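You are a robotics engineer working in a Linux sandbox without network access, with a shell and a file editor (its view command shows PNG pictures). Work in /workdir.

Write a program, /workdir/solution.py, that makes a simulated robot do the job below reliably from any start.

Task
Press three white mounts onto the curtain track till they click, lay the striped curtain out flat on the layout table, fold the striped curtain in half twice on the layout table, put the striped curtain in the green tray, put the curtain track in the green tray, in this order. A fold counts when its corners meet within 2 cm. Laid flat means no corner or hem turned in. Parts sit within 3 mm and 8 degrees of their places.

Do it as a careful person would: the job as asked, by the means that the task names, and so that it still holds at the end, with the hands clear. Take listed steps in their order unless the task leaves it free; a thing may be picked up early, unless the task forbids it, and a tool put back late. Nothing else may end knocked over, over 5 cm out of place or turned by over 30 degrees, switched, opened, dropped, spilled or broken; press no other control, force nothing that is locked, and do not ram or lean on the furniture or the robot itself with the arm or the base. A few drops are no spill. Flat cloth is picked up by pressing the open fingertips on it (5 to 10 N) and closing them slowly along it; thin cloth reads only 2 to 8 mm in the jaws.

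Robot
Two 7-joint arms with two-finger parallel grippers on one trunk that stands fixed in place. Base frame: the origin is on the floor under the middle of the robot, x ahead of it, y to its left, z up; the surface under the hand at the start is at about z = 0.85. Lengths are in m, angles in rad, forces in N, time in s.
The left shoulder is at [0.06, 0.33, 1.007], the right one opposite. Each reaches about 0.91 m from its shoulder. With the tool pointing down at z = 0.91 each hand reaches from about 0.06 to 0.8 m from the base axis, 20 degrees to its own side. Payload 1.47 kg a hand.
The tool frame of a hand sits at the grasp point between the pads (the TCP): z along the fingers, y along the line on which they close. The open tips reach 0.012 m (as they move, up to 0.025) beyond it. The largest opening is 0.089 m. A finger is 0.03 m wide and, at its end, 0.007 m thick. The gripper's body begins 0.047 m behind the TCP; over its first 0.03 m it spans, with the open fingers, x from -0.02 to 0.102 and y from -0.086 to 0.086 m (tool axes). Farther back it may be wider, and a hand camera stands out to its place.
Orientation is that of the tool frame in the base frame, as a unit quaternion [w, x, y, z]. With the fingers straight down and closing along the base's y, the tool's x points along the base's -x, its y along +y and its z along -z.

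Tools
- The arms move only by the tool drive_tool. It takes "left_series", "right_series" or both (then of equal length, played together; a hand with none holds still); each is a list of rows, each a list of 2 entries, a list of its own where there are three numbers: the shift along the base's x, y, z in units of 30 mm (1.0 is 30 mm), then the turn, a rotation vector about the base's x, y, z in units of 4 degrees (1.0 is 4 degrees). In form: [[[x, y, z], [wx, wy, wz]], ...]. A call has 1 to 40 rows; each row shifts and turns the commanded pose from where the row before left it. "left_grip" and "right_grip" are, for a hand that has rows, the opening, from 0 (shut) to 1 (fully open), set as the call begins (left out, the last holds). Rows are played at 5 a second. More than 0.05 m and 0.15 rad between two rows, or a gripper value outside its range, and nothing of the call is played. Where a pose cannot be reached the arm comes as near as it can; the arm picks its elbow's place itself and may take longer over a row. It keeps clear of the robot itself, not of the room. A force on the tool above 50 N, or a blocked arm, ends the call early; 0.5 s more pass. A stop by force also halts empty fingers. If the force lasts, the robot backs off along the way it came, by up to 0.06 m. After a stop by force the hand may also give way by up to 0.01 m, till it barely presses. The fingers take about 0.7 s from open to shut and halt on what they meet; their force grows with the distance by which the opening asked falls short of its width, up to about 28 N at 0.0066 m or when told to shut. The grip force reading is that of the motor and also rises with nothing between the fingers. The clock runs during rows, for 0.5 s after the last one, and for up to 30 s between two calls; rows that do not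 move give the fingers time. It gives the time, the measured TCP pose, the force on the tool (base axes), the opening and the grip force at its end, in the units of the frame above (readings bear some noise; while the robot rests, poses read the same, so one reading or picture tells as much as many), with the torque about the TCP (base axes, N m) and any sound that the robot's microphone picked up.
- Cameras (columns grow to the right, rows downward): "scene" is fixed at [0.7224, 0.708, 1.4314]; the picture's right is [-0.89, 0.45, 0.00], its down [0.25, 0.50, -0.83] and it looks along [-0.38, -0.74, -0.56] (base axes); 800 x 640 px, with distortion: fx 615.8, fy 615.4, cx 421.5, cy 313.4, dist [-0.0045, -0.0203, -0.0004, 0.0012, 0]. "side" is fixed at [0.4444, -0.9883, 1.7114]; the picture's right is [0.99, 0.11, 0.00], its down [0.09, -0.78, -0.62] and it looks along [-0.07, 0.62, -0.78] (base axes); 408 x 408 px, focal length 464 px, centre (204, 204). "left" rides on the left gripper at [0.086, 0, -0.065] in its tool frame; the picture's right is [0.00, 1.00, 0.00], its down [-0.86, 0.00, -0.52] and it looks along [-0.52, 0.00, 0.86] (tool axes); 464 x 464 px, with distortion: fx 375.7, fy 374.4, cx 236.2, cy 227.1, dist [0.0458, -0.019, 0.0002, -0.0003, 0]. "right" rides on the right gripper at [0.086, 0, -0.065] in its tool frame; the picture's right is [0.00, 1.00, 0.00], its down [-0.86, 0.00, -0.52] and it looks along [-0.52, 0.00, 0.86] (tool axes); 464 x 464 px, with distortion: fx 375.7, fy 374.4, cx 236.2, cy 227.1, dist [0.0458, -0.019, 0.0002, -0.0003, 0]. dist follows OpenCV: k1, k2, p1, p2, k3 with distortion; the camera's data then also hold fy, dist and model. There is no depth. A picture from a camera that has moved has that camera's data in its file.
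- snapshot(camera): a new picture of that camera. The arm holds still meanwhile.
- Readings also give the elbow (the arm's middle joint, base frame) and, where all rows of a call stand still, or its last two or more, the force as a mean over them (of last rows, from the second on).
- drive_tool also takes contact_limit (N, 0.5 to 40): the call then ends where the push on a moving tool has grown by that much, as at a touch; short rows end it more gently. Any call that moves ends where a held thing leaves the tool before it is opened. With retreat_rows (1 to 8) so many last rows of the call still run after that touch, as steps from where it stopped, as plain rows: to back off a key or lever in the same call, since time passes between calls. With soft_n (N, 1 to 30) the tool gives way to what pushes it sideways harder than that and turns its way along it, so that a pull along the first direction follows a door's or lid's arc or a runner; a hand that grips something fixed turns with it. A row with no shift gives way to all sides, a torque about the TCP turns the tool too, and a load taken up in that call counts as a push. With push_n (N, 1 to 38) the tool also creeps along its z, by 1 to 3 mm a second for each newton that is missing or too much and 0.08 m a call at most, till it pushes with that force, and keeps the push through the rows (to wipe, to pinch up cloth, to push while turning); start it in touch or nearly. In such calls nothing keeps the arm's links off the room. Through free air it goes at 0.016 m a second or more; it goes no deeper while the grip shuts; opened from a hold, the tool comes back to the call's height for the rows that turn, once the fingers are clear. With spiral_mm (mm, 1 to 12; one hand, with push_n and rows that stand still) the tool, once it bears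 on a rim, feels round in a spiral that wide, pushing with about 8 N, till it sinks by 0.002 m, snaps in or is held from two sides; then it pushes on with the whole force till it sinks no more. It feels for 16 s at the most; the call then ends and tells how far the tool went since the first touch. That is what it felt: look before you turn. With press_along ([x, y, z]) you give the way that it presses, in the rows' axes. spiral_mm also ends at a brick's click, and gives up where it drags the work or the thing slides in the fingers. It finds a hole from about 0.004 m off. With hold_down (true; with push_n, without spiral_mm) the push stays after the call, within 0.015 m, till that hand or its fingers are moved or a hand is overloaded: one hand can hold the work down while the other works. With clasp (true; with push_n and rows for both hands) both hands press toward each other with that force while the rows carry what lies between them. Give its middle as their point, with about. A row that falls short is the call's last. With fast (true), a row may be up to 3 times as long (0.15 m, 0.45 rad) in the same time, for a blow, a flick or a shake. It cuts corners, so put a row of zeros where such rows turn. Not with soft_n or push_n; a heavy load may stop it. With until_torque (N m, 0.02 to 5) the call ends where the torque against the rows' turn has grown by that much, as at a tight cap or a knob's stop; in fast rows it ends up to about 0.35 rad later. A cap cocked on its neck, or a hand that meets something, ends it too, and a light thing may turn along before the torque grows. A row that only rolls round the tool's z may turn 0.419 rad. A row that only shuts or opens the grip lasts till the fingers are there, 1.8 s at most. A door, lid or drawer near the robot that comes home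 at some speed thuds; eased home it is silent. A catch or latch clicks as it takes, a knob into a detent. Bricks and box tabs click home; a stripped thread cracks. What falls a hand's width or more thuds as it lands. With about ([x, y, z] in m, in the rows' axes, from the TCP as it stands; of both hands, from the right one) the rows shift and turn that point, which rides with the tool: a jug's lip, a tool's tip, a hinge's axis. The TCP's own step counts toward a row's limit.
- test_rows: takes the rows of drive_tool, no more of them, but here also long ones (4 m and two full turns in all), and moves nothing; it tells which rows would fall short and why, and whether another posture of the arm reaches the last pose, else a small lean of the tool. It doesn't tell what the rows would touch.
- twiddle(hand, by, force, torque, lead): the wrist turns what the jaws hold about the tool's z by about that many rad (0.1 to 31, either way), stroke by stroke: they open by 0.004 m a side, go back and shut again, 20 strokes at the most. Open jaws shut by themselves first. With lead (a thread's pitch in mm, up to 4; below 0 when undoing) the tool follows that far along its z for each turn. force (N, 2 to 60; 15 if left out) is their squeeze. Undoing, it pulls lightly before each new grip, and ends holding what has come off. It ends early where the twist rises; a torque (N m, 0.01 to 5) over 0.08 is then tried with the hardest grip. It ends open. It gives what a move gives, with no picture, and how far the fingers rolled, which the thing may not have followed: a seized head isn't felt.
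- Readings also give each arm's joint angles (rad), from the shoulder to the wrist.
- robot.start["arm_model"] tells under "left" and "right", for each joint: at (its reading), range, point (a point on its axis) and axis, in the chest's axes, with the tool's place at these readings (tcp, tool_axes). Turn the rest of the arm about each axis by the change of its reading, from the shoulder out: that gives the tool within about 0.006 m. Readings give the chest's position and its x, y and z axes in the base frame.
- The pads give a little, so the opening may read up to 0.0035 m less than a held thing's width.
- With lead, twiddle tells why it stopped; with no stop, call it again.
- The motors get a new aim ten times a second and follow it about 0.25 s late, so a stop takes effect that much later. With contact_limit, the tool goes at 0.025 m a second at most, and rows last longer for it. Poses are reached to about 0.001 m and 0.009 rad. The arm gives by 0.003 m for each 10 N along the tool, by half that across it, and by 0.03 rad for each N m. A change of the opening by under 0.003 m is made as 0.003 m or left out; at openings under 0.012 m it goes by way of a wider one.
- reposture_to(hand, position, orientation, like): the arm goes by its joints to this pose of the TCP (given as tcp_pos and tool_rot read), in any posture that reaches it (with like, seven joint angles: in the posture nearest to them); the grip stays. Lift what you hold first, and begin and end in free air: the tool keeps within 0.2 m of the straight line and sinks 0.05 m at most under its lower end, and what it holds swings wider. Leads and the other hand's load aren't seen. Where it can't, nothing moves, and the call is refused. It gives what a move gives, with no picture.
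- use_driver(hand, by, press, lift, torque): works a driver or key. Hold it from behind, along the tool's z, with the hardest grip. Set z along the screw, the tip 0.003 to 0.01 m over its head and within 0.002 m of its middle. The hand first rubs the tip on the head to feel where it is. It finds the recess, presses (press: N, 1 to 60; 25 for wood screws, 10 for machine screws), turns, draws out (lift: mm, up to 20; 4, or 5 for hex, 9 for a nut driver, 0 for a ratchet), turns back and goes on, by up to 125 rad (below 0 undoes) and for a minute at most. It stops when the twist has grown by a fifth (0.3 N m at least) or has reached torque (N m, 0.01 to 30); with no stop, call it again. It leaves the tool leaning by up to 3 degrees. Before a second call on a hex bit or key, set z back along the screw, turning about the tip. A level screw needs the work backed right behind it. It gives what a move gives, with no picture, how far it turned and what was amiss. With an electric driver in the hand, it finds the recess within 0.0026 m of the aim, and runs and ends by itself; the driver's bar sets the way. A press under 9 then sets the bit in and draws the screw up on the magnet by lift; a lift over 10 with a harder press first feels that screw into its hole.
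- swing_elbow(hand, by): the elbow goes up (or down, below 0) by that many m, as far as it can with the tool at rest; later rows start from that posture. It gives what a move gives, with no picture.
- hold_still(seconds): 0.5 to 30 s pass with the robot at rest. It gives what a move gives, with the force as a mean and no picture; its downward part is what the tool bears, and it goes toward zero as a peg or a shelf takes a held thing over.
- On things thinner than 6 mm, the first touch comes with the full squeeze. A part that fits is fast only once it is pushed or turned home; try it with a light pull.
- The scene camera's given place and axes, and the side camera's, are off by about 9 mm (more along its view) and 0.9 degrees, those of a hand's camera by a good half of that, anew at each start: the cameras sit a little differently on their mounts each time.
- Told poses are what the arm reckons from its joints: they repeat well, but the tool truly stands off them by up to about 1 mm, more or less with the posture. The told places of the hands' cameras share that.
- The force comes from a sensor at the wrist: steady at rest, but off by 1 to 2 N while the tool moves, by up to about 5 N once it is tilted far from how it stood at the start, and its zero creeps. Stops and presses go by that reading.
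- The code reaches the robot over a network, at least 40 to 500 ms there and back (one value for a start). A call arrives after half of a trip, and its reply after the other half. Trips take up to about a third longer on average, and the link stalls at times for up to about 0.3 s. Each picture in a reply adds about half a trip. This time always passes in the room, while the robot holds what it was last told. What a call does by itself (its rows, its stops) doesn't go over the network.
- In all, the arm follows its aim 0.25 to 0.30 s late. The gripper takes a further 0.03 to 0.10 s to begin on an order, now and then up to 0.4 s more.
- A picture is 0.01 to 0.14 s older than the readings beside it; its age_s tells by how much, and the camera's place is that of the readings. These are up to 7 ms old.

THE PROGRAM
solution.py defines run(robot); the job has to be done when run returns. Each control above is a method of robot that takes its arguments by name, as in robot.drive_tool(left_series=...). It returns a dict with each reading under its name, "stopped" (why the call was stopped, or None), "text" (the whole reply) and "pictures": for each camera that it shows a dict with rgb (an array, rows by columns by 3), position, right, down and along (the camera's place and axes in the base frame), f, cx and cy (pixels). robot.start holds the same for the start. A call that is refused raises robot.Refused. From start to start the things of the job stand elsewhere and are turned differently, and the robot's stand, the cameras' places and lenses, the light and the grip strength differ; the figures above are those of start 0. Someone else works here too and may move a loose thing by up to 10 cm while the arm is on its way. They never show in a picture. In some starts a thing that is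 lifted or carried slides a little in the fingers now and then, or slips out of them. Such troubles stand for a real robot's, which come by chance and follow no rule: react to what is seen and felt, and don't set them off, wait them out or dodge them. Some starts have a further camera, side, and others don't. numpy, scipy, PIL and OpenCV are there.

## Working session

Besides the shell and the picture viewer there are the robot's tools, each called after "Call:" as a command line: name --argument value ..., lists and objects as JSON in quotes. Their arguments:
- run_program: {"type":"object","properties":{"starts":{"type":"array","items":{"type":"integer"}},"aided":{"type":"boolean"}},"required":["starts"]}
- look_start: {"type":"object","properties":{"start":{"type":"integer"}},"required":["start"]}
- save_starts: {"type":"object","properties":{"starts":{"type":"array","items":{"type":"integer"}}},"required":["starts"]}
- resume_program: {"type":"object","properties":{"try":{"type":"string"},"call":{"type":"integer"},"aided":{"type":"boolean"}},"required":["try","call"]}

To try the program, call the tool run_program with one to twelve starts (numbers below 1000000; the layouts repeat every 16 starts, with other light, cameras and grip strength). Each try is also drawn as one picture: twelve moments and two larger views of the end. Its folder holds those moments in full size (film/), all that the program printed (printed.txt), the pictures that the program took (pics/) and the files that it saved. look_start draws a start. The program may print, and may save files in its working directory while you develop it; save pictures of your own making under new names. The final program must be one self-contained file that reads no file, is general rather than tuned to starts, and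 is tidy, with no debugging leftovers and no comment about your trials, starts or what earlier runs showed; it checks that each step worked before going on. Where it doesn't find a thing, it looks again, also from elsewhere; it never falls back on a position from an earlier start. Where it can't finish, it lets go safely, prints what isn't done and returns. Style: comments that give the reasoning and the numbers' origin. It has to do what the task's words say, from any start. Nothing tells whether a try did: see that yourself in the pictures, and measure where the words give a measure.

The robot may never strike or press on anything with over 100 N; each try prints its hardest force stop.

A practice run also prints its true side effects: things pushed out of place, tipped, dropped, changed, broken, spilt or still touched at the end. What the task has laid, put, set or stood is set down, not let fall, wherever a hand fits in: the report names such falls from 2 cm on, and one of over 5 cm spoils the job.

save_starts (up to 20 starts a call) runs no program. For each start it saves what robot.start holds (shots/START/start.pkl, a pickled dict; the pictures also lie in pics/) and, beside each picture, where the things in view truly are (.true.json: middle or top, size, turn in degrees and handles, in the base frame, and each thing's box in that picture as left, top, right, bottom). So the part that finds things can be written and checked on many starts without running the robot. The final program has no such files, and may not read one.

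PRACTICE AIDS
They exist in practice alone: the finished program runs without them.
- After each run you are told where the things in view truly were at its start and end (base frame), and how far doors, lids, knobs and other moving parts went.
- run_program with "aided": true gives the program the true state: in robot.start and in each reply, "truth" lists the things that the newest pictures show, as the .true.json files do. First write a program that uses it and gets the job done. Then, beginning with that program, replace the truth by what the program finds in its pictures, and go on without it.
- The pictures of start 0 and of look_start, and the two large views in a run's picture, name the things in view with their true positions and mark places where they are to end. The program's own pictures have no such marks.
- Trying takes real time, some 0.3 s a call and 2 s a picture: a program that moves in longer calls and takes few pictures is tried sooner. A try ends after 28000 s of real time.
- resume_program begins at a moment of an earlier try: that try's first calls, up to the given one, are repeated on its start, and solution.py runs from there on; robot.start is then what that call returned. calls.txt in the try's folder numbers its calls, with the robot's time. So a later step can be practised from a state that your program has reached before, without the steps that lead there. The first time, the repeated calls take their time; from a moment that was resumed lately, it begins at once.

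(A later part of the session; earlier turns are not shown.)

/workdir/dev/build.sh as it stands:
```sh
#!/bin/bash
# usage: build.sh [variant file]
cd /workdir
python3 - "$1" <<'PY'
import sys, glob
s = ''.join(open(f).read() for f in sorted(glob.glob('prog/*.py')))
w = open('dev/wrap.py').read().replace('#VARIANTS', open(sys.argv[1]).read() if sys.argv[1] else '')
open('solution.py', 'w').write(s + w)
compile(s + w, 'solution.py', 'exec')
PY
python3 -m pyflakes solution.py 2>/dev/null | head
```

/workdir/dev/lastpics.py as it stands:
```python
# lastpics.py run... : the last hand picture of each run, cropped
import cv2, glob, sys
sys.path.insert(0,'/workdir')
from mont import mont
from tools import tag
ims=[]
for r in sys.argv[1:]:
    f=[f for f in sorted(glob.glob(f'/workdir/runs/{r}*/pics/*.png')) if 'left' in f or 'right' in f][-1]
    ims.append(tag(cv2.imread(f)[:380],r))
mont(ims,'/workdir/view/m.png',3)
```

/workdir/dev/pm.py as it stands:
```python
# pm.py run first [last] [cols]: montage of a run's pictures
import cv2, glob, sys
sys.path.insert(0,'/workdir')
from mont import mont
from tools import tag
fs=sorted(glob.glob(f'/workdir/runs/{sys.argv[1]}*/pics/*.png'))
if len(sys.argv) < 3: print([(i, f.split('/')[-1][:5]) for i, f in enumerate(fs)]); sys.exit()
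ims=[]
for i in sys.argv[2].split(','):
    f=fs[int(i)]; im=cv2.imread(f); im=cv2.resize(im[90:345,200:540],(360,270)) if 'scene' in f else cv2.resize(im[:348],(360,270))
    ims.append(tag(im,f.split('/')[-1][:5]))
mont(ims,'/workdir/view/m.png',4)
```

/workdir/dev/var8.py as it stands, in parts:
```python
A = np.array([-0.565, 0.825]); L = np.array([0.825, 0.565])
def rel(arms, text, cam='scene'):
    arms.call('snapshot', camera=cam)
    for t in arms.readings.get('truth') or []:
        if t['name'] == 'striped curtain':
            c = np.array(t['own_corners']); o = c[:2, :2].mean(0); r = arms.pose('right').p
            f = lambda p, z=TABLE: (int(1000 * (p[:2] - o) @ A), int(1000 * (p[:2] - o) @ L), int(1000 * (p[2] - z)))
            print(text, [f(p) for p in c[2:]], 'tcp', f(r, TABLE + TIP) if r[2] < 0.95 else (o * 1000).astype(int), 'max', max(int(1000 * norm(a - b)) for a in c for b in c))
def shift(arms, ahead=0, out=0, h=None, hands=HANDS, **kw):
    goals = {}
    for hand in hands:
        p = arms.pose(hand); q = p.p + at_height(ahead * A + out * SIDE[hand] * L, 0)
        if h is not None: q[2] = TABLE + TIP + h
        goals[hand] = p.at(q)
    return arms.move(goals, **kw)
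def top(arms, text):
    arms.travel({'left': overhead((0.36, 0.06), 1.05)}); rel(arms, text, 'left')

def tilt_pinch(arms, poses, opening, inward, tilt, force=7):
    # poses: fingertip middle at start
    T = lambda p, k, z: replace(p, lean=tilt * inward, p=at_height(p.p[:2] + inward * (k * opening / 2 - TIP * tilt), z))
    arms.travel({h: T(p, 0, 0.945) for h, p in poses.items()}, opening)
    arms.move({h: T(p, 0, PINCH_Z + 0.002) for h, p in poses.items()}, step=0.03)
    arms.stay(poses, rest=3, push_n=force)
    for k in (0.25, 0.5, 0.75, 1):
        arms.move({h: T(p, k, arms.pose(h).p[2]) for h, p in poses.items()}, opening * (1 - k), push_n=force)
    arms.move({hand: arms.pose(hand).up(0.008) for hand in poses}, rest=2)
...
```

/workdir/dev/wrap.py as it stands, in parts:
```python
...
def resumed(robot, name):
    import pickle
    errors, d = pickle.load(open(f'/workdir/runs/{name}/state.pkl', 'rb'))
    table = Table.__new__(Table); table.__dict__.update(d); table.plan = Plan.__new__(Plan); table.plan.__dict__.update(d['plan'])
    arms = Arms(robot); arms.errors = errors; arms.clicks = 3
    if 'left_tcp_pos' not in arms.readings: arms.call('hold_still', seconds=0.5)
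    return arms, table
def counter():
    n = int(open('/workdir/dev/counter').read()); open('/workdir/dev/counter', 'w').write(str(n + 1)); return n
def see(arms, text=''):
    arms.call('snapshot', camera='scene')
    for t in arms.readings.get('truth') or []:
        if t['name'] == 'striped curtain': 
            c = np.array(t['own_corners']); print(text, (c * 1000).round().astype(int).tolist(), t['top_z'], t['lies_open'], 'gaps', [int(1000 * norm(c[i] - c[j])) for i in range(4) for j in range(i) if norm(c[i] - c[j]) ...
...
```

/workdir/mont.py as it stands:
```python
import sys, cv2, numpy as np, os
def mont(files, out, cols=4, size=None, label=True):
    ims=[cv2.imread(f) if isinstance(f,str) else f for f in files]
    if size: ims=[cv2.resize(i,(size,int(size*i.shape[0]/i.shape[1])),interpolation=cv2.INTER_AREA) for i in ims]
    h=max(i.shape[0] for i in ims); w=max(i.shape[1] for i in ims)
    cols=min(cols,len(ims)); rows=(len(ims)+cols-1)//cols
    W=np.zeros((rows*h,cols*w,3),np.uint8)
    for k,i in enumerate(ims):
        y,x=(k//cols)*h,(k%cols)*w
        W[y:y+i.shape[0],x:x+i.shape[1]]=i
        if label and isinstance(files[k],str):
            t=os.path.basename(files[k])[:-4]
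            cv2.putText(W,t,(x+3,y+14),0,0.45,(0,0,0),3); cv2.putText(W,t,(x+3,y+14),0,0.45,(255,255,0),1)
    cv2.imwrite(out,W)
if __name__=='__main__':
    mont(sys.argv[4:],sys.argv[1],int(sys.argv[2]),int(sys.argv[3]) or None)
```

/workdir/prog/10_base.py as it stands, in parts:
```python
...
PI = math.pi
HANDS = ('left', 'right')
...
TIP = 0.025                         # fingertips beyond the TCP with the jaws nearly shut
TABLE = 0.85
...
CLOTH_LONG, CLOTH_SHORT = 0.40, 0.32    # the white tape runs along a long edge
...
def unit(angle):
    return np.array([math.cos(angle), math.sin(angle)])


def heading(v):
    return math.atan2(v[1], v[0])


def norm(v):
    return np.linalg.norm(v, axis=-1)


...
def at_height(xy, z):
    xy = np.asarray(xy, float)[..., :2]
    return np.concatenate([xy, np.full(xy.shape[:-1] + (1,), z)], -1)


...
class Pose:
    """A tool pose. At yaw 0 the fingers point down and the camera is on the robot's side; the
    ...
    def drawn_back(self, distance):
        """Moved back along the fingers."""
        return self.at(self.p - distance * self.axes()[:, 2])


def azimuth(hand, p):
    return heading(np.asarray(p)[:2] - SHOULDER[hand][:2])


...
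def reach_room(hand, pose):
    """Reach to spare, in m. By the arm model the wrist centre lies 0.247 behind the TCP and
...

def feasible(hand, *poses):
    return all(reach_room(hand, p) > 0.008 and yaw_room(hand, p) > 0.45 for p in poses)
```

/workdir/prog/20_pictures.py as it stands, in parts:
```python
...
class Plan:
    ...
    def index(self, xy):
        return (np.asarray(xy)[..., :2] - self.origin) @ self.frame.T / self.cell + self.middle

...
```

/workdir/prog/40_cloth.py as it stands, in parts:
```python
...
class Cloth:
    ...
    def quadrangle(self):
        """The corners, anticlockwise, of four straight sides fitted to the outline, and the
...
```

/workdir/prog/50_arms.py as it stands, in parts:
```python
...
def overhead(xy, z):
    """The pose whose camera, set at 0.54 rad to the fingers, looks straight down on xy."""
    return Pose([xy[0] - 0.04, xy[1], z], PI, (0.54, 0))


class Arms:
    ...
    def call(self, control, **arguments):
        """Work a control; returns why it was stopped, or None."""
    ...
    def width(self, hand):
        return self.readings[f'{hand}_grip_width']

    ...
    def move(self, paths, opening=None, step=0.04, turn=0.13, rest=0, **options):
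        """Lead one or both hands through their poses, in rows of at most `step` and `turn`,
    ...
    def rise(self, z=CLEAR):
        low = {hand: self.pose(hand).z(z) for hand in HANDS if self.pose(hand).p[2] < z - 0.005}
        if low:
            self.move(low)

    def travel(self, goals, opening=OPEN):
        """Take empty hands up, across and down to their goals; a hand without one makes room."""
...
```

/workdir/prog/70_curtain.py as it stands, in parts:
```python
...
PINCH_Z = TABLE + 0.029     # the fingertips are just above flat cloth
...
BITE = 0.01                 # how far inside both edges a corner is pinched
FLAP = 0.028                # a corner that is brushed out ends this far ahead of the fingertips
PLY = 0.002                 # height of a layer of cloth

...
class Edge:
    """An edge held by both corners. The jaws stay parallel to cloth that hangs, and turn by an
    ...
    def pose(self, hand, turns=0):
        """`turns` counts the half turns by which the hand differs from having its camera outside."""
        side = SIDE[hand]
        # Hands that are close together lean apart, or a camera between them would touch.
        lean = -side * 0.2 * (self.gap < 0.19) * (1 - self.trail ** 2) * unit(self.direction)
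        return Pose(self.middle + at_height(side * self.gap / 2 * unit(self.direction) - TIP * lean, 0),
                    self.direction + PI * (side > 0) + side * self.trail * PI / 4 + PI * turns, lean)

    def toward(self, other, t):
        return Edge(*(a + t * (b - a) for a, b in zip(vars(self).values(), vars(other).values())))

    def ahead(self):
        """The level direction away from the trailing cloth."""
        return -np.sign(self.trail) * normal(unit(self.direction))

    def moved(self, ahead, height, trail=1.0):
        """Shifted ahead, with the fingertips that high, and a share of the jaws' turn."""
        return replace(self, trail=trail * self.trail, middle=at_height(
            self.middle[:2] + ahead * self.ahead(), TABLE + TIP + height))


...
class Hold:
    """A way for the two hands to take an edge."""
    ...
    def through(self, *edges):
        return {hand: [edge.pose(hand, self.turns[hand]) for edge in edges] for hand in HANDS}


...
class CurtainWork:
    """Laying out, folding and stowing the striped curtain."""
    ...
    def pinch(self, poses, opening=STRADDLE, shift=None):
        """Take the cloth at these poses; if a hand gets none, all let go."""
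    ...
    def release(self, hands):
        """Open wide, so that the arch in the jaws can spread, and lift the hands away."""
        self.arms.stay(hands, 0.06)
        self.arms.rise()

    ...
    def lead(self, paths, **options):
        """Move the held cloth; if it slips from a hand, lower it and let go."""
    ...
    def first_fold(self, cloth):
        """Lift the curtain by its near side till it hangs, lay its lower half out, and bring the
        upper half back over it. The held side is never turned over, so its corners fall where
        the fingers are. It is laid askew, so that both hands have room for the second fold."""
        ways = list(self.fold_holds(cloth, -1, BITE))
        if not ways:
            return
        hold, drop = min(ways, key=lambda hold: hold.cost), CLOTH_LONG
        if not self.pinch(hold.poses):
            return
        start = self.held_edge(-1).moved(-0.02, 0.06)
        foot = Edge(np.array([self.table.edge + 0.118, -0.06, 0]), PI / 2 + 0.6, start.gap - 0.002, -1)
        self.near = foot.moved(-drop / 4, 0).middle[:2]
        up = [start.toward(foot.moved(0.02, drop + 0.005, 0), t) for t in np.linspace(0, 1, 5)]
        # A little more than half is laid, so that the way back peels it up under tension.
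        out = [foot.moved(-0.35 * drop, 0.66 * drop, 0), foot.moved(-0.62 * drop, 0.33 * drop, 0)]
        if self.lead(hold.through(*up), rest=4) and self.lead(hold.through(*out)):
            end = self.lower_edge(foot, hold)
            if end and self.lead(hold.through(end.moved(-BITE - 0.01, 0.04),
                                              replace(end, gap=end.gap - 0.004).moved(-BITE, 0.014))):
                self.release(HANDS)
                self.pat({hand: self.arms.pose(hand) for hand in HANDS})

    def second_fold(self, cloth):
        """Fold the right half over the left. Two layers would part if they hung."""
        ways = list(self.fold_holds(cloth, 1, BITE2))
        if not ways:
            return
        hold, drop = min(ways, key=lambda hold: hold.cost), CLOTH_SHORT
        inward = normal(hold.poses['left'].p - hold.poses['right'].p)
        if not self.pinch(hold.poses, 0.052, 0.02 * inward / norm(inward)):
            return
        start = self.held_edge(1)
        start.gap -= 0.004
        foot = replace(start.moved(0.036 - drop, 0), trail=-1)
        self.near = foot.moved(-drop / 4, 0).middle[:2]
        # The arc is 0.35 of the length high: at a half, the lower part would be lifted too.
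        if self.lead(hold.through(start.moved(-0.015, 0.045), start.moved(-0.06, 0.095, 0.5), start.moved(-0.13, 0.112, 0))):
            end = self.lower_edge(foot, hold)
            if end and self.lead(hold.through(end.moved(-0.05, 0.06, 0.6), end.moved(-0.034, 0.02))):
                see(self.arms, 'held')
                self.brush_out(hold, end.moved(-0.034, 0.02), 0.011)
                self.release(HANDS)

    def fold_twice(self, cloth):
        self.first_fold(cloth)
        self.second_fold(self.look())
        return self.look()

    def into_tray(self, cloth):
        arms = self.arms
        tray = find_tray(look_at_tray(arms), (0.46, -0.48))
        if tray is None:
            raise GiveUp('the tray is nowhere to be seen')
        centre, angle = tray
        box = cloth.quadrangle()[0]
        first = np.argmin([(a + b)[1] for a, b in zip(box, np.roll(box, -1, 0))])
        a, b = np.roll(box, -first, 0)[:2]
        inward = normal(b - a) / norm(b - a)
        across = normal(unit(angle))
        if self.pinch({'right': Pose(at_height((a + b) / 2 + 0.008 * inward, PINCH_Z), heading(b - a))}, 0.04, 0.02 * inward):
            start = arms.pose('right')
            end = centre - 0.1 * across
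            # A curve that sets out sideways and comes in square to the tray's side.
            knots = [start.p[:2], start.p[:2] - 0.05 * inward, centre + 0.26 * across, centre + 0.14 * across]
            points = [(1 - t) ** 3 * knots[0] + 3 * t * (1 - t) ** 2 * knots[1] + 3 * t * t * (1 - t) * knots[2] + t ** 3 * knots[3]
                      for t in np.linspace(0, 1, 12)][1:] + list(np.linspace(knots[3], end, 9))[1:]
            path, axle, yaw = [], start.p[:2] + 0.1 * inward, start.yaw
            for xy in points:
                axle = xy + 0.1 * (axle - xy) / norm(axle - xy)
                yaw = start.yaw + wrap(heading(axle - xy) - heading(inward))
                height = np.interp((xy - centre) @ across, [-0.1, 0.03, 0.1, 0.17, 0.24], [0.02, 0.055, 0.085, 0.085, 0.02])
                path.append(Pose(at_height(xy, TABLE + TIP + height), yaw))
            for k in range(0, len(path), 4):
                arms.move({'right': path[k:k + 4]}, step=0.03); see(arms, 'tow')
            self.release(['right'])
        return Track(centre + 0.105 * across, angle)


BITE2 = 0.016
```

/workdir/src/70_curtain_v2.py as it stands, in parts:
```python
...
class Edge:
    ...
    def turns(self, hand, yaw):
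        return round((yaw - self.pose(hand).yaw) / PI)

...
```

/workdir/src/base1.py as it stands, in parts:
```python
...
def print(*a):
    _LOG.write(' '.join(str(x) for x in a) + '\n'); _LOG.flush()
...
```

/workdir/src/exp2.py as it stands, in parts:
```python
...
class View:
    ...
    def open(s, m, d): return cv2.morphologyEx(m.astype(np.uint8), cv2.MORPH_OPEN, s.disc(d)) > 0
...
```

Call:
resume_program --try "043_start10" --call 185 --aided true

```text
start 10: the program ran to its end; ended at 282 s after 22 calls; force stops 0; side effects: none; picture: runs/045_start10/film.png
truly, at the start (base frame, m): curtain track middle [0.658, -0.145, 0.86], turned -166.0 degrees; track mount middle [0.698, 0.057, 0.861], turned -150.0 degrees; track mount middle [0.616, 0.248, 0.861], turned 143.0 degrees; track mount middle [0.574, -0.012, 0.861], turned -86.0 degrees; striped curtain middle [0.457, 0.256, 0.868], its own corners [[0.441, 0.374, 0.851], [0.349, 0.249, 0.851], [0.572, 0.192, 0.851], [0.522, 0.348, 0.851]], 26% lying open; layout table top [0.54, -0.1, 0.85], turned -90.0 degrees; green tray top [0.485, -0.48, 0.854], turned -90.0 degrees
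truly, at the end (base frame, m): curtain track middle [0.74, -0.405, 0.86], turned -90.0 degrees; track mount middle [0.739, -0.29, 0.873], turned -120.0 degrees; track mount middle [0.74, -0.52, 0.873], turned 159.0 degrees; track mount middle [0.74, -0.405, 0.873], turned 64.0 degrees; striped curtain middle [0.369, 0.066, 0.854], its own corners [[0.247, 0.074, 0.854], [0.244, 0.067, 0.854], [0.235, 0.089, 0.854], [0.262, 0.076, 0.856]], 26% lying open; layout table top [0.54, -0.1, 0.85], turned -90.0 degrees; green tray top [0.485, -0.48, 0.854], turned -90.0 degrees; kit tray middle [0.485, -0.48, 0.867], turned -90.0 degrees
V 0
pressed [(20, 1, 3), (-6, 17, 6)] tcp (-35, 40, 6) max 31
slid [(21, 0, 4), (-6, 15, 4)] tcp (-24, 30, 3) max 31
up [(21, 1, 4), (-4, 16, 6)] tcp [245  70] max 30
pressed [(21, 1, 4), (-4, 16, 6)] tcp (-38, 42, 6) max 30
slid [(21, 1, 4), (-4, 16, 6)] tcp (-29, 42, 5) max 30
up [(21, 1, 4), (-4, 16, 6)] tcp [245  70] max 30
end [(21, 1, 4), (-4, 16, 6)] tcp [245  70] max 30
```

Call:
resume_program --try "043_start10" --call 185 --aided true

```text
start 10: the program ran to its end; ended at 284 s after 22 calls; force stops 0; side effects: none; picture: runs/046_start10/film.png
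truly, at the start (base frame, m): curtain track middle [0.658, -0.145, 0.86], turned -166.0 degrees; track mount middle [0.698, 0.057, 0.861], turned -150.0 degrees; track mount middle [0.616, 0.248, 0.861], turned 143.0 degrees; track mount middle [0.574, -0.012, 0.861], turned -86.0 degrees; striped curtain middle [0.457, 0.256, 0.868], its own corners [[0.441, 0.374, 0.851], [0.349, 0.249, 0.851], [0.572, 0.192, 0.851], [0.522, 0.348, 0.851]], 26% lying open; layout table top [0.54, -0.1, 0.85], turned -90.0 degrees; green tray top [0.485, -0.48, 0.854], turned -90.0 degrees
truly, at the end (base frame, m): curtain track middle [0.74, -0.405, 0.86], turned -90.0 degrees; track mount middle [0.739, -0.29, 0.873], turned -120.0 degrees; track mount middle [0.74, -0.52, 0.873], turned 159.0 degrees; track mount middle [0.74, -0.405, 0.873], turned 64.0 degrees; striped curtain middle [0.361, 0.065, 0.854], its own corners [[0.239, 0.072, 0.854], [0.236, 0.065, 0.854], [0.227, 0.085, 0.85], [0.255, 0.076, 0.855]], 26% lying open; layout table top [0.54, -0.1, 0.85], turned -90.0 degrees; green tray top [0.485, -0.48, 0.854], turned -90.0 degrees; kit tray middle [0.485, -0.48, 0.867], turned -90.0 degrees
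V 1
pressed [(19, 2, 3), (-4, 19, 7)] tcp (-34, 40, 2) max 30
slid [(19, 1, -2), (-4, 19, 6)] tcp (-34, 39, 2) max 30
up [(19, 2, -3), (-3, 18, 5)] tcp [233  74] max 29
pressed [(19, 1, -3), (-3, 18, 5)] tcp (-48, 50, 2) max 29
slid [(19, 0, 0), (-3, 18, 5)] tcp (-48, 50, 2) max 29
up [(19, 0, 0), (-3, 18, 5)] tcp [237  68] max 29
end [(19, 0, 0), (-3, 18, 5)] tcp [237  68] max 29
```

```bash
cd /workdir && python3 - <<'EOF'
s=open('prog/70_curtain.py').read()
a=s.index('        # Hands that are close together lean apart'); b=s.index('    def toward(self, other, t):\n        return Edge')
s=s[:a]+'''        return within_reach(hand, Pose(
            self.middle + at_height(side * self.gap / 2 * unit(self.direction), 0),
            self.direction + PI * (side > 0) + side * self.trail * PI / 4 + PI * turns))

'''+s[b:]
a=s.index('    def second_fold'); b=s.index('    def fold_twice')
s=s[:a]+'''    def second_fold(self, cloth):
        """Turn the right half over onto the left; two layers would part if they hung."""
        arms, box = self.arms, cloth.quadrangle()[0]
        box = np.roll(box, -np.argmin((box + np.roll(box, -1, 0))[:, 1]), 0)
        start, end = (Edge(at_height((near + far) / 2, 0), heading(far - near), norm(far - near) - 0.028, trail)
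                      for near, far, trail in ((box[0], box[1], 1), (box[3], box[2], -1)))
        hold, inward = Hold(0, 0, {}, {'left': 0, 'right': -1}, {}), -start.ahead()
        self.near = end.moved(-CLOTH_SHORT / 4, 0).middle[:2]
        opening = TUCK + 0.009
        poses = {hand: start.moved(opening / 2 - TUCK, PINCH_Z - TABLE - TIP, 0).pose(hand, hold.turns[hand])
                 for hand in HANDS}
        # Tilted, the outer finger stays on the table and cannot ride over the lower layer.
        poses['right'] = tilted(poses['right'], 0.1 * inward)
        if not self.pinch(poses, opening, opening / 2 * inward):
            return
        # The arc is 0.35 of the length high: at a half, the lower part would be lifted too.
        arc = [start.moved(-TUCK - ahead, height, 0) for ahead, height in ((0.015, 0.045), (0.06, 0.095), (0.13, 0.112))]
        arc += [end.moved(-TUCK - ahead, height, 0) for ahead, height in ((0.05, 0.1), (0.016, 0.06), (0.002, 0.014))]
        if self.lead(hold.through(*arc)):
            see(arms, 'held')
            arms.move(hold.through(end.moved(0.006 - TUCK, 0.014, 0)), 0.018)
            arms.move(hold.through(end.moved(0.028, 0.014, 0)), step=0.01)
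            arms.rise()

'''+s[b:]
s=s.replace('''            if end and self.lead(hold.through(end.moved(-BITE - 0.01, 0.04),
                                              replace(end, gap=end.gap - 0.004).moved(-BITE, 0.014))):''','''            if end:
                end = replace(end, gap=end.gap - 0.003, middle=end.middle + at_height(0.009 * unit(end.direction), 0))
            if end and self.lead(hold.through(end.moved(-BITE - 0.017, 0.04), end.moved(-BITE - 0.007, 0.014))):''')
s=s.replace('foot = Edge(np.array([self.table.edge + 0.118, -0.06, 0])','foot = Edge(np.array([max(self.table.edge + 0.135, 0.35), -0.06, 0])')
s=s.replace('\n\nBITE2 = 0.016\n','').replace("PLY = 0.002                 # height of a layer of cloth","TUCK = 0.033                # cloth that a pinch must gather to take the lower of two layers too")
s=s.replace("; see(arms, 'tow')","")
open('prog/70_curtain.py','w').write(s)
s=open('prog/10_base.py').read()
s=s.replace('''def feasible(hand''','''def tilted(pose, lean):
    """The pose given that lean about its fingertips."""
    return replace(pose.drawn_back(-TIP), lean=lean).drawn_back(TIP)


def within_reach(hand, pose):
    """The pose with its fingers pointing just so far outward that the arm gets there."""
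    for slant in np.arange(0, 0.6, 0.05):
        reaching = tilted(pose, slant * unit(azimuth(hand, pose.p)))
        if reach_room(hand, reaching) > 0.012:
            break
    return reaching


def feasible(hand''')
open('prog/10_base.py','w').write(s)
EOF
cat > dev/var4.py <<'EOF'
def run(robot):
    arms, table = resumed(robot, '007_start10'); W = CurtainWork(arms, table); W.near = np.array([0.5, 0])
    look = W.look
    def l(): c = look(); see(arms, 'look'); print('   box', (c.quadrangle()[0] * 1000).round().astype(int).tolist()); return c
    W.look = l
    cloth = W.fold_twice(W.look())
    arms.travel({'left': overhead(cloth.centre, 1.07)}); arms.look('left')
EOF
dev/build.sh dev/var4.py
```

```text
(no output)
```

Call:
resume_program --try "007_start10" --call 142 --aided true

```text
start 10: the program ran to its end; ended at 261 s after 43 calls; force stops 0; side effects: none; picture: runs/047_start10/film.png
truly, at the start (base frame, m): curtain track middle [0.658, -0.145, 0.86], turned -166.0 degrees; track mount middle [0.698, 0.057, 0.861], turned -150.0 degrees; track mount middle [0.616, 0.248, 0.861], turned 143.0 degrees; track mount middle [0.574, -0.012, 0.861], turned -86.0 degrees; striped curtain middle [0.457, 0.256, 0.868], its own corners [[0.441, 0.374, 0.851], [0.349, 0.249, 0.851], [0.572, 0.192, 0.851], [0.522, 0.348, 0.851]], 26% lying open; layout table top [0.54, -0.1, 0.85], turned -90.0 degrees; green tray top [0.485, -0.48, 0.854], turned -90.0 degrees
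truly, at the end (base frame, m): curtain track middle [0.74, -0.405, 0.86], turned -90.0 degrees; track mount middle [0.739, -0.29, 0.873], turned -120.0 degrees; track mount middle [0.74, -0.52, 0.873], turned 159.0 degrees; track mount middle [0.74, -0.405, 0.873], turned 64.0 degrees; striped curtain middle [0.398, 0.064, 0.853], its own corners [[0.267, 0.071, 0.855], [0.27, 0.078, 0.853], [0.275, 0.074, 0.87], [0.461, 0.019, 0.873]], 26% lying open; layout table top [0.54, -0.1, 0.85], turned -90.0 degrees; green tray top [0.485, -0.48, 0.854], turned -90.0 degrees; kit tray middle [0.485, -0.48, 0.867], turned -90.0 degrees
look [[691, 159, 851], [285, 147, 851], [283, -179, 853], [686, -165, 851]] 0.863 0.96 gaps []
   box [[279, -179], [689, -164], [692, 161], [284, 149]]
look [[266, 71, 854], [268, 77, 852], [463, -182, 852], [458, -197, 857]] 0.865 0.5 gaps [6, 16]
   box [[454, -196], [620, -89], [431, 194], [262, 76]]
held [[267, 71, 854], [270, 78, 854], [292, 55, 869], [461, 12, 876]] 0.882 0.26 gaps [7, 33, 35]
look [[267, 71, 855], [270, 78, 853], [275, 74, 870], [461, 19, 873]] 0.873 0.26 gaps [7, 17, 18]
   box [[356, -67], [527, 62], [427, 194], [262, 75]]
```

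```bash
cd /workdir && python3 dev/lastpics.py 047
```

```text
(no output)
```

View /workdir/view/m.png

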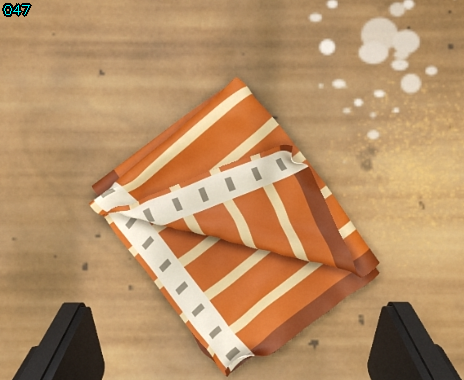

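```bash
cd /workdir && python3 dev/ls.py 047_start10 12 38 -a -c | cut -c1-230; python3 dev/pm.py 047_start10
```

```text
 [12 drive l7 r7 {} t=222] | l [.3663 .1113 .9752] F[3.3 -4.3 -.3] w.002 gf28.2 | r [.5371 -.1395 .9742] F[-2.8 4.2 .0] w.0016 gf28.2
    T curtain [[.274 .076 .861] [.362 .109 .946] [.539 -.142 .949] [.462 -.194 .863]] top .959 open .5
 [13 snaps {camera: left} t=222]
13 < find_corner [.2693 .0741]
 [14 snaps {camera: right} t=222]
14 < find_corner [ .4588 -.2 ]
 [15 drive l8 r8 {} t=225] | l [.2871 .0793 .8881] F[1.3 -.7 -.3] w.002 gf27.7 | r [.4589 -.1719 .8893] F[-1.1 .8 -.1] w.0016 gf27.8
    T curtain [[.268 .073 .858] [.282 .081 .859] [.463 -.172 .864] [.46 -.195 .862]] top .873 open .49
 [16 drive l1 r1 {g: .67 g: .67} t=226] | l [.2864 .0798 .8872] F[.2 .3 -.3] w.0601 gf0.2 | r [.4588 -.1724 .8891] F[-.3 -.5 .0] w.0595 gf0.0
    T curtain [[.267 .072 .857] [.277 .077 .851] [.461 -.184 .855] [.46 -.195 .861]] top .866 open .49
 [17 drive l2 r2 {} t=227]
 [18 drive l1 r1 {g: .0 g: .0} t=229] | l [.2858 .0793 .9651] F[.3 .0 -.3] w.0 gf22.3 | r [.4594 -.1719 .9653] F[.1 -.4 .0] w.0 gf22.7
 [19 drive l5 r5 {} t=230] | l [.286 .0795 .8813] F[.3 .2 -.4] w.0 gf22.2 | r [.4592 -.1725 .8806] F[-.2 -.2 .2] w.0 gf22.6
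    T curtain [[.266 .071 .853] [.271 .08 .852] [.463 -.182 .852] [.458 -.196 .858]] top .865 open .49
 [20 drive l4 r4 {push_n: 6} t=232] | l [.2869 .0783 .8761] F[-.6 1.9 7.8] w.0 gf22.4 | r [.4606 -.1721 .8769] F[-1.8 -.9 7.1] w.0 gf22.5
    T curtain [[.267 .069 .85] [.271 .077 .854] [.464 -.181 .851] [.457 -.197 .851]] top .865 open .49
 [21 drive l3 r3 {} t=233] | l [.2864 .08 .9613] F[.1 .0 -.1] w.0 gf22.7 | r [.4587 -.1724 .9613] F[-.2 -.6 -.1] w.0 gf22.5
    T curtain [[.266 .071 .854] [.268 .077 .852] [.463 -.182 .852] [.458 -.197 .857]] top .865 open .5
 [22 drive l7 r7 {fast: True g: 1.0 g: 1.0} t=235]
 [23 snaps {camera: left} t=235]
23 < cloth flaw inf rag .005 box [[.454 -.196] [.62 -.089] [.431 .194] [.262 .076]] corners [([.265 .073] None]
 [24 snaps {camera: scene} t=235]
24 > second_fold
24 > pinch {left: [ .6022 -.0862 .879 ] yaw=3.7148 [ . -.] right: [ .4606 -.1806 .8789] yaw=-2.5683 [-.0542 .084 ]} .042
 [25 drive l8 r8 {fast: True g: .47 g: .47} t=238]
 [26 drive l2 r2 {} t=239] | l [.6013 -.0862 .9463] F[.0 -.1 -.4] w.0416 gf0.0 | r [.4602 -.1812 .9449] F[.0 -.5 .1] w.042 gf0.0
 [27 drive l3 r3 {} t=240] | l [.6026 -.0866 .8801] F[.2 .2 -.3] w.0416 gf0.0 | r [.4607 -.1802 .8786] F[.1 -.4 -.3] w.042 gf0.1
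    T curtain [[.266 .071 .854] [.269 .077 .852] [.458 -.182 .853] [.459 -.197 .857]] top .87 open .5
 [28 drive l2 r2 {push_n: 7} t=241] | l [.6028 -.0867 .8755] F[.2 .2 2.2] w.0416 gf0.6 | r [.4609 -.1801 .8767] F[-1.5 -1.8 6.0] w.0424 gf0.4
    T curtain [[.266 .071 .854] [.269 .077 .852] [.459 -.183 .853] [.459 -.197 .857]] top .864 open .5
 [29 drive l1 r1 {push_n: 7 g: .35 g: .35} t=242] | l [.6 -.0822 .8762] F[1.2 .0 2.9] w.0316 gf0.1 | r [.4602 -.1768 .8771] F[1.3 -3.9 6.3] w.032 gf1.9
    T curtain [[.266 .07 .854] [.269 .077 .853] [.459 -.18 .852] [.457 -.193 .856]] top .864 open .49
 [30 drive l1 r1 {push_n: 7 g: .24 g: .24} t=244] | l [.5979 -.0786 .8768] F[.8 -.6 5.0] w.0189 gf0.0 | r [.4568 -.1715 .8768] F[1.8 -3.6 6.9] w.0204 gf1.6
    T curtain [[.267 .07 .854] [.27 .077 .853] [.459 -.177 .853] [.451 -.182 .855]] top .866 open .48
 [31 drive l1 r1 {push_n: 7 g: .12 g: .12} t=245] | l [.595 -.0743 .8767] F[.9 -1.3 5.4] w.0096 gf0.1 | r [.454 -.1659 .8768] F[1.5 -1.5 6.7] w.0108 gf0.4
    T curtain [[.267 .071 .854] [.27 .077 .853] [.452 -.169 .854] [.447 -.172 .854]] top .874 open .47
 [32 drive l1 r1 {push_n: 7 g: .0 g: .0} t=246] | l [.5917 -.0704 .8763] F[-.2 -1.4 6.1] w.0029 gf9.1 | r [.4516 -.1617 .8776] F[1.8 -.3 6.0] w.0036 gf5.5
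    T curtain [[.267 .071 .854] [.27 .077 .853] [.448 -.161 .857] [.443 -.164 .856]] top .873 open .46
 [33 drive l3 r3 {} t=248] | l [.5913 -.0683 .8796] F[-.1 -.3 .2] w.0029 gf9.0 | r [.4492 -.1619 .8813] F[.3 -.4 .3] w.002 gf27.8
    T curtain [[.267 .071 .854] [.27 .077 .853] [.446 -.161 .861] [.445 -.163 .852]] top .875 open .46
 [34 drive l16 r16 {} t=252] | l [.4399 .1572 .8897] F[-1.2 -.9 .7] w.0029 gf8.6 | r [.2942 .0561 .8896] F[1.4 .7 .1] w.002 gf28.2
    T curtain [[.267 .071 .854] [.27 .078 .854] [.292 .055 .87] [.462 .012 .876]] top .883 open .26
 [35 snaps {camera: scene} t=252]
 [36 drive l1 r1 {g: .2 g: .2} t=253] | l [.4353 .1634 .8883] F[.6 .1 .0] w.0175 gf0.1 | r [.2889 .0608 .888] F[-.2 -.1 .2] w.0179 gf0.3
    T curtain [[.267 .071 .854] [.27 .078 .854] [.292 .063 .876] [.462 .014 .875]] top .877 open .26
 [37 drive l6 r6 {} t=255] | l [.4046 .2088 .8886] F[.3 -.2 -.2] w.0175 gf0.0 | r [.2578 .107 .89] F[-.3 -.4 -.1] w.0179 gf0.1
    T curtain [[.267 .071 .855] [.27 .078 .853] [.275 .074 .87] [.461 .019 .873]] top .873 open .26
 [38 drive l2 r2 {} t=256]
[(0, '171_l'), (1, '173_l'), (2, '174_s'), (3, '185_l'), (4, '186_r'), (5, '196_l'), (6, '197_s'), (7, '209_s'), (8, '214_l'), (9, '215_s'), (10, '217_l')]
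```

```bash
cd /workdir && sed -i "s/tilted(poses\['right'\], 0.1 \* inward)/tilted(poses['right'], TILT * inward)/; s/end.moved(0.028, 0.014, 0)), step=0.01)/end.moved(0.028, SWEEP, 0)), step=0.01)/" prog/70_curtain.py && python3 - <<'EOF'
s=open('dev/var8.py').read()
s=s[:s.index('def tilt_pinch')]+'''
def run(robot):
    global TUCK, TILT, SWEEP, see
    arms, table = resumed(robot, '007_start10'); W = CurtainWork(arms, table); v = counter(); print('V', v); W.near = np.array([0.44, 0])
    TUCK, TILT, SWEEP = [(0.046, 0, 0.014), (0.054, 0, 0.014), (0.04, 0, 0.014)][v]
    see = rel
    W.second_fold(W.look())
    top(arms, 'end')
'''
open('dev/var8.py','w').write(s)
EOF
echo 0 > dev/counter; dev/build.sh dev/var8.py
```

```text
(no output)
```

Call:
resume_program --try "047_start10" --call 166 --aided true

```text
start 10: the program ran to its end; ended at 262 s after 18 calls; force stops 0; side effects: none; picture: runs/048_start10/film.png
truly, at the start (base frame, m): curtain track middle [0.658, -0.145, 0.86], turned -166.0 degrees; track mount middle [0.698, 0.057, 0.861], turned -150.0 degrees; track mount middle [0.616, 0.248, 0.861], turned 143.0 degrees; track mount middle [0.574, -0.012, 0.861], turned -86.0 degrees; striped curtain middle [0.457, 0.256, 0.868], its own corners [[0.441, 0.374, 0.851], [0.349, 0.249, 0.851], [0.572, 0.192, 0.851], [0.522, 0.348, 0.851]], 26% lying open; layout table top [0.54, -0.1, 0.85], turned -90.0 degrees; green tray top [0.485, -0.48, 0.854], turned -90.0 degrees
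truly, at the end (base frame, m): curtain track middle [0.74, -0.405, 0.86], turned -90.0 degrees; track mount middle [0.739, -0.29, 0.873], turned -120.0 degrees; track mount middle [0.74, -0.52, 0.873], turned 159.0 degrees; track mount middle [0.74, -0.405, 0.873], turned 64.0 degrees; striped curtain middle [0.394, 0.072, 0.853], its own corners [[0.279, 0.072, 0.851], [0.281, 0.078, 0.851], [0.261, 0.088, 0.86], [0.267, 0.08, 0.855]], 28% lying open; layout table top [0.54, -0.1, 0.85], turned -90.0 degrees; green tray top [0.485, -0.48, 0.854], turned -90.0 degrees; kit tray middle [0.485, -0.48, 0.867], turned -90.0 degrees
V 0
held [(-34, 0, 39), (-34, -5, 30)] tcp (-34, 0, 15) max 50
end [(21, -8, 10), (11, -7, 5)] tcp [280  75] max 25
```

Call:
resume_program --try "047_start10" --call 166 --aided true

```text
start 10: the program ran to its end; ended at 261 s after 18 calls; force stops 0; side effects: none; picture: runs/049_start10/film.png
truly, at the start (base frame, m): curtain track middle [0.658, -0.145, 0.86], turned -166.0 degrees; track mount middle [0.698, 0.057, 0.861], turned -150.0 degrees; track mount middle [0.616, 0.248, 0.861], turned 143.0 degrees; track mount middle [0.574, -0.012, 0.861], turned -86.0 degrees; striped curtain middle [0.457, 0.256, 0.868], its own corners [[0.441, 0.374, 0.851], [0.349, 0.249, 0.851], [0.572, 0.192, 0.851], [0.522, 0.348, 0.851]], 26% lying open; layout table top [0.54, -0.1, 0.85], turned -90.0 degrees; green tray top [0.485, -0.48, 0.854], turned -90.0 degrees
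truly, at the end (base frame, m): curtain track middle [0.74, -0.405, 0.86], turned -90.0 degrees; track mount middle [0.739, -0.29, 0.873], turned -120.0 degrees; track mount middle [0.74, -0.52, 0.873], turned 159.0 degrees; track mount middle [0.74, -0.405, 0.873], turned 64.0 degrees; striped curtain middle [0.381, 0.082, 0.854], its own corners [[0.269, 0.068, 0.852], [0.27, 0.075, 0.852], [0.253, 0.091, 0.87], [0.313, 0.042, 0.86]], 28% lying open; layout table top [0.54, -0.1, 0.85], turned -90.0 degrees; green tray top [0.485, -0.48, 0.854], turned -90.0 degrees; kit tray middle [0.485, -0.48, 0.867], turned -90.0 degrees
V 1
held [(-45, 7, 16), (-58, 18, 4)] tcp (-45, 9, 15) max 62
end [(25, -2, 20), (-48, 19, 10)] tcp [269  71] max 78
```

Call:
resume_program --try "047_start10" --call 166 --aided true

```text
start 10: the program ran to its end; ended at 263 s after 18 calls; force stops 0; side effects: none; picture: runs/050_start10/film.png
truly, at the start (base frame, m): curtain track middle [0.658, -0.145, 0.86], turned -166.0 degrees; track mount middle [0.698, 0.057, 0.861], turned -150.0 degrees; track mount middle [0.616, 0.248, 0.861], turned 143.0 degrees; track mount middle [0.574, -0.012, 0.861], turned -86.0 degrees; striped curtain middle [0.457, 0.256, 0.868], its own corners [[0.441, 0.374, 0.851], [0.349, 0.249, 0.851], [0.572, 0.192, 0.851], [0.522, 0.348, 0.851]], 26% lying open; layout table top [0.54, -0.1, 0.85], turned -90.0 degrees; green tray top [0.485, -0.48, 0.854], turned -90.0 degrees
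truly, at the end (base frame, m): curtain track middle [0.74, -0.405, 0.86], turned -90.0 degrees; track mount middle [0.739, -0.29, 0.873], turned -120.0 degrees; track mount middle [0.74, -0.52, 0.873], turned 159.0 degrees; track mount middle [0.74, -0.405, 0.873], turned 64.0 degrees; striped curtain middle [0.39, 0.066, 0.854], its own corners [[0.268, 0.073, 0.853], [0.27, 0.077, 0.853], [0.264, 0.076, 0.866], [0.278, 0.078, 0.857]], 26% lying open; layout table top [0.54, -0.1, 0.85], turned -90.0 degrees; green tray top [0.485, -0.48, 0.854], turned -90.0 degrees; kit tray middle [0.485, -0.48, 0.867], turned -90.0 degrees
V 2
held [(-37, -4, 26), (-32, 18, 25)] tcp (-35, 10, 13) max 44
end [(3, -3, 16), (-2, 9, 7)] tcp [269  75] max 16
```

```bash
cd /workdir && python3 dev/lastpics.py 048 049 050
```

```text
(no output)
```

View /workdir/view/m.png

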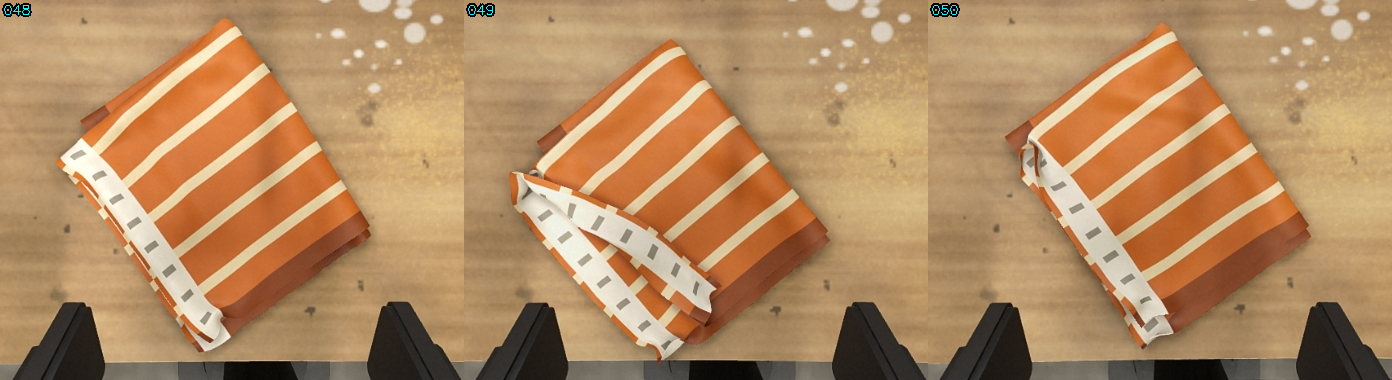

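```bash
cd /workdir && python3 - <<'EOF'
s=open('dev/var8.py').read()
s=s[:s.index('def run(robot)')]+'''
def rel(arms, text, cam='scene'):
    arms.call('snapshot', camera=cam)
    for t in arms.readings.get('truth') or []:
        if t['name'] == 'striped curtain':
            c = np.array(t['own_corners']); r = arms.pose('right').p; o = r[:2] if r[2] < 1.06 and r[1] > -0.3 else c[:, :2].mean(0)
            f = lambda p, z=TABLE: (int(1000 * (p[:2] - o) @ A), int(1000 * (p[:2] - o) @ L), int(1000 * (p[2] - z)))
            print(text, [f(p) for p in c], 'max', max(int(1000 * norm(a - b)) for a in c for b in c))
def run(robot):
    arms, table = resumed(robot, '007_start10'); W = CurtainWork(arms, table); v = counter(); print('V', v); W.near = np.array([0.44, 0])
    opening, top_h, run_ = [(0.06, 0.15, 0.18), (0.06, 0.135, 0.24), (0.045, 0.16, 0.15)][v]
    box = W.look().quadrangle()[0]
    box = np.roll(box, -np.argmin((box + np.roll(box, -1, 0))[:, 1]), 0)
    near, far = (box[0] + box[3]) / 2, (box[1] + box[2]) / 2
    mid = Edge(at_height((near + far) / 2, 0), heading(far - near), norm(far - near) - 0.03, 1)
    hold = Hold(0, 0, {}, {'left': 0, 'right': -1}, {})
    W.pinch({h: p[0] for h, p in hold.through(mid.moved(0, 0.004, 0)).items()}, opening); print([arms.width(h) for h in HANDS])
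    arms.move(hold.through(mid.moved(-0.04, 0.08, 0), mid.moved(-0.12, top_h, 0)), step=0.03, rest=3); rel(arms, 'hang'); arms.call('snapshot', camera='side')
    arms.move(hold.through(mid.moved(run_ - 0.12, 0.02, 0)), step=0.02); rel(arms, 'laid')
    W.release(HANDS)
    arms.travel({'left': overhead(mid.moved(run_ - 0.18, 0).middle, 1.07)}); rel(arms, 'end', 'left')
'''
open('dev/var10.py','w').write(s)
EOF
echo 0 > dev/counter; dev/build.sh dev/var10.py
```

```text
(no output)
```

Call:
resume_program --try "047_start10" --call 166 --aided true

```text
start 10: the program ran to its end; ended at 260 s after 17 calls; force stops 0; side effects: none; picture: runs/051_start10/film.png
truly, at the start (base frame, m): curtain track middle [0.658, -0.145, 0.86], turned -166.0 degrees; track mount middle [0.698, 0.057, 0.861], turned -150.0 degrees; track mount middle [0.616, 0.248, 0.861], turned 143.0 degrees; track mount middle [0.574, -0.012, 0.861], turned -86.0 degrees; striped curtain middle [0.457, 0.256, 0.868], its own corners [[0.441, 0.374, 0.851], [0.349, 0.249, 0.851], [0.572, 0.192, 0.851], [0.522, 0.348, 0.851]], 26% lying open; layout table top [0.54, -0.1, 0.85], turned -90.0 degrees; green tray top [0.485, -0.48, 0.854], turned -90.0 degrees
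truly, at the end (base frame, m): curtain track middle [0.74, -0.405, 0.86], turned -90.0 degrees; track mount middle [0.739, -0.29, 0.873], turned -120.0 degrees; track mount middle [0.74, -0.52, 0.873], turned 159.0 degrees; track mount middle [0.74, -0.405, 0.873], turned 64.0 degrees; striped curtain middle [0.445, -0.006, 0.853], its own corners [[0.317, 0.019, 0.857], [0.319, 0.004, 0.856], [0.327, -0.014, 0.861], [0.324, 0.022, 0.851]], 27% lying open; layout table top [0.54, -0.1, 0.85], turned -90.0 degrees; green tray top [0.485, -0.48, 0.854], turned -90.0 degrees; kit tray middle [0.485, -0.48, 0.867], turned -90.0 degrees
V 0
[0.0032, 0.0029]
hang [(23, -6, 1), (21, -12, 17), (-2, -1, 14), (-11, 1, 1)] max 38
laid [(147, -4, 6), (135, -10, 6), (114, -14, 10), (147, 3, 1)] max 38
end [(11, 2, 7), (-1, -4, 6), (-20, -7, 11), (10, 9, 1)] max 37
```

Call:
resume_program --try "047_start10" --call 166 --aided true

```text
start 10: the program ran to its end; ended at 262 s after 17 calls; force stops 0; side effects: none; picture: runs/052_start10/film.png
truly, at the start (base frame, m): curtain track middle [0.658, -0.145, 0.86], turned -166.0 degrees; track mount middle [0.698, 0.057, 0.861], turned -150.0 degrees; track mount middle [0.616, 0.248, 0.861], turned 143.0 degrees; track mount middle [0.574, -0.012, 0.861], turned -86.0 degrees; striped curtain middle [0.457, 0.256, 0.868], its own corners [[0.441, 0.374, 0.851], [0.349, 0.249, 0.851], [0.572, 0.192, 0.851], [0.522, 0.348, 0.851]], 26% lying open; layout table top [0.54, -0.1, 0.85], turned -90.0 degrees; green tray top [0.485, -0.48, 0.854], turned -90.0 degrees
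truly, at the end (base frame, m): curtain track middle [0.74, -0.405, 0.86], turned -90.0 degrees; track mount middle [0.739, -0.29, 0.873], turned -120.0 degrees; track mount middle [0.74, -0.52, 0.873], turned 159.0 degrees; track mount middle [0.74, -0.405, 0.873], turned 64.0 degrees; striped curtain middle [0.479, -0.056, 0.854], its own corners [[0.348, -0.034, 0.854], [0.354, -0.045, 0.855], [0.377, -0.052, 0.855], [0.362, -0.027, 0.851]], 27% lying open; layout table top [0.54, -0.1, 0.85], turned -90.0 degrees; green tray top [0.485, -0.48, 0.854], turned -90.0 degrees; kit tray middle [0.485, -0.48, 0.867], turned -90.0 degrees
V 1
[0.0032, 0.0029]
hang [(25, -11, 3), (19, -10, 4), (-17, 6, 4), (-33, 2, 2)] max 60
laid [(146, -7, 4), (134, -8, 5), (115, 6, 5), (144, 8, 1)] max 34
end [(11, -6, 4), (-1, -8, 5), (-19, 6, 5), (9, 8, 1)] max 34
```

Call:
resume_program --try "047_start10" --call 166 --aided true

```text
start 10: the program ran to its end; ended at 260 s after 17 calls; force stops 0; side effects: none; picture: runs/053_start10/film.png
truly, at the start (base frame, m): curtain track middle [0.658, -0.145, 0.86], turned -166.0 degrees; track mount middle [0.698, 0.057, 0.861], turned -150.0 degrees; track mount middle [0.616, 0.248, 0.861], turned 143.0 degrees; track mount middle [0.574, -0.012, 0.861], turned -86.0 degrees; striped curtain middle [0.457, 0.256, 0.868], its own corners [[0.441, 0.374, 0.851], [0.349, 0.249, 0.851], [0.572, 0.192, 0.851], [0.522, 0.348, 0.851]], 26% lying open; layout table top [0.54, -0.1, 0.85], turned -90.0 degrees; green tray top [0.485, -0.48, 0.854], turned -90.0 degrees
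truly, at the end (base frame, m): curtain track middle [0.74, -0.405, 0.86], turned -90.0 degrees; track mount middle [0.739, -0.29, 0.873], turned -120.0 degrees; track mount middle [0.74, -0.52, 0.873], turned 159.0 degrees; track mount middle [0.74, -0.405, 0.873], turned 64.0 degrees; striped curtain middle [0.426, 0.038, 0.86], its own corners [[0.312, 0.073, 0.856], [0.297, 0.041, 0.851], [0.329, 0.007, 0.863], [0.393, 0.012, 0.851]], 27% lying open; layout table top [0.54, -0.1, 0.85], turned -90.0 degrees; green tray top [0.485, -0.48, 0.854], turned -90.0 degrees; kit tray middle [0.485, -0.48, 0.867], turned -90.0 degrees
V 2
[0.0036, 0.002]
hang [(7, 7, 7), (12, -6, 10), (-16, 2, 10), (-71, 58, 9)] max 106
laid [(166, 22, 7), (146, -8, 1), (100, -1, 13), (69, 53, 1)] max 101
end [(44, 5, 6), (26, -25, 1), (-19, -17, 13), (-51, 37, 1)] max 101
```

```bash
cd /workdir && python3 dev/lastpics.py 051 052 053
```

```text
(no output)
```

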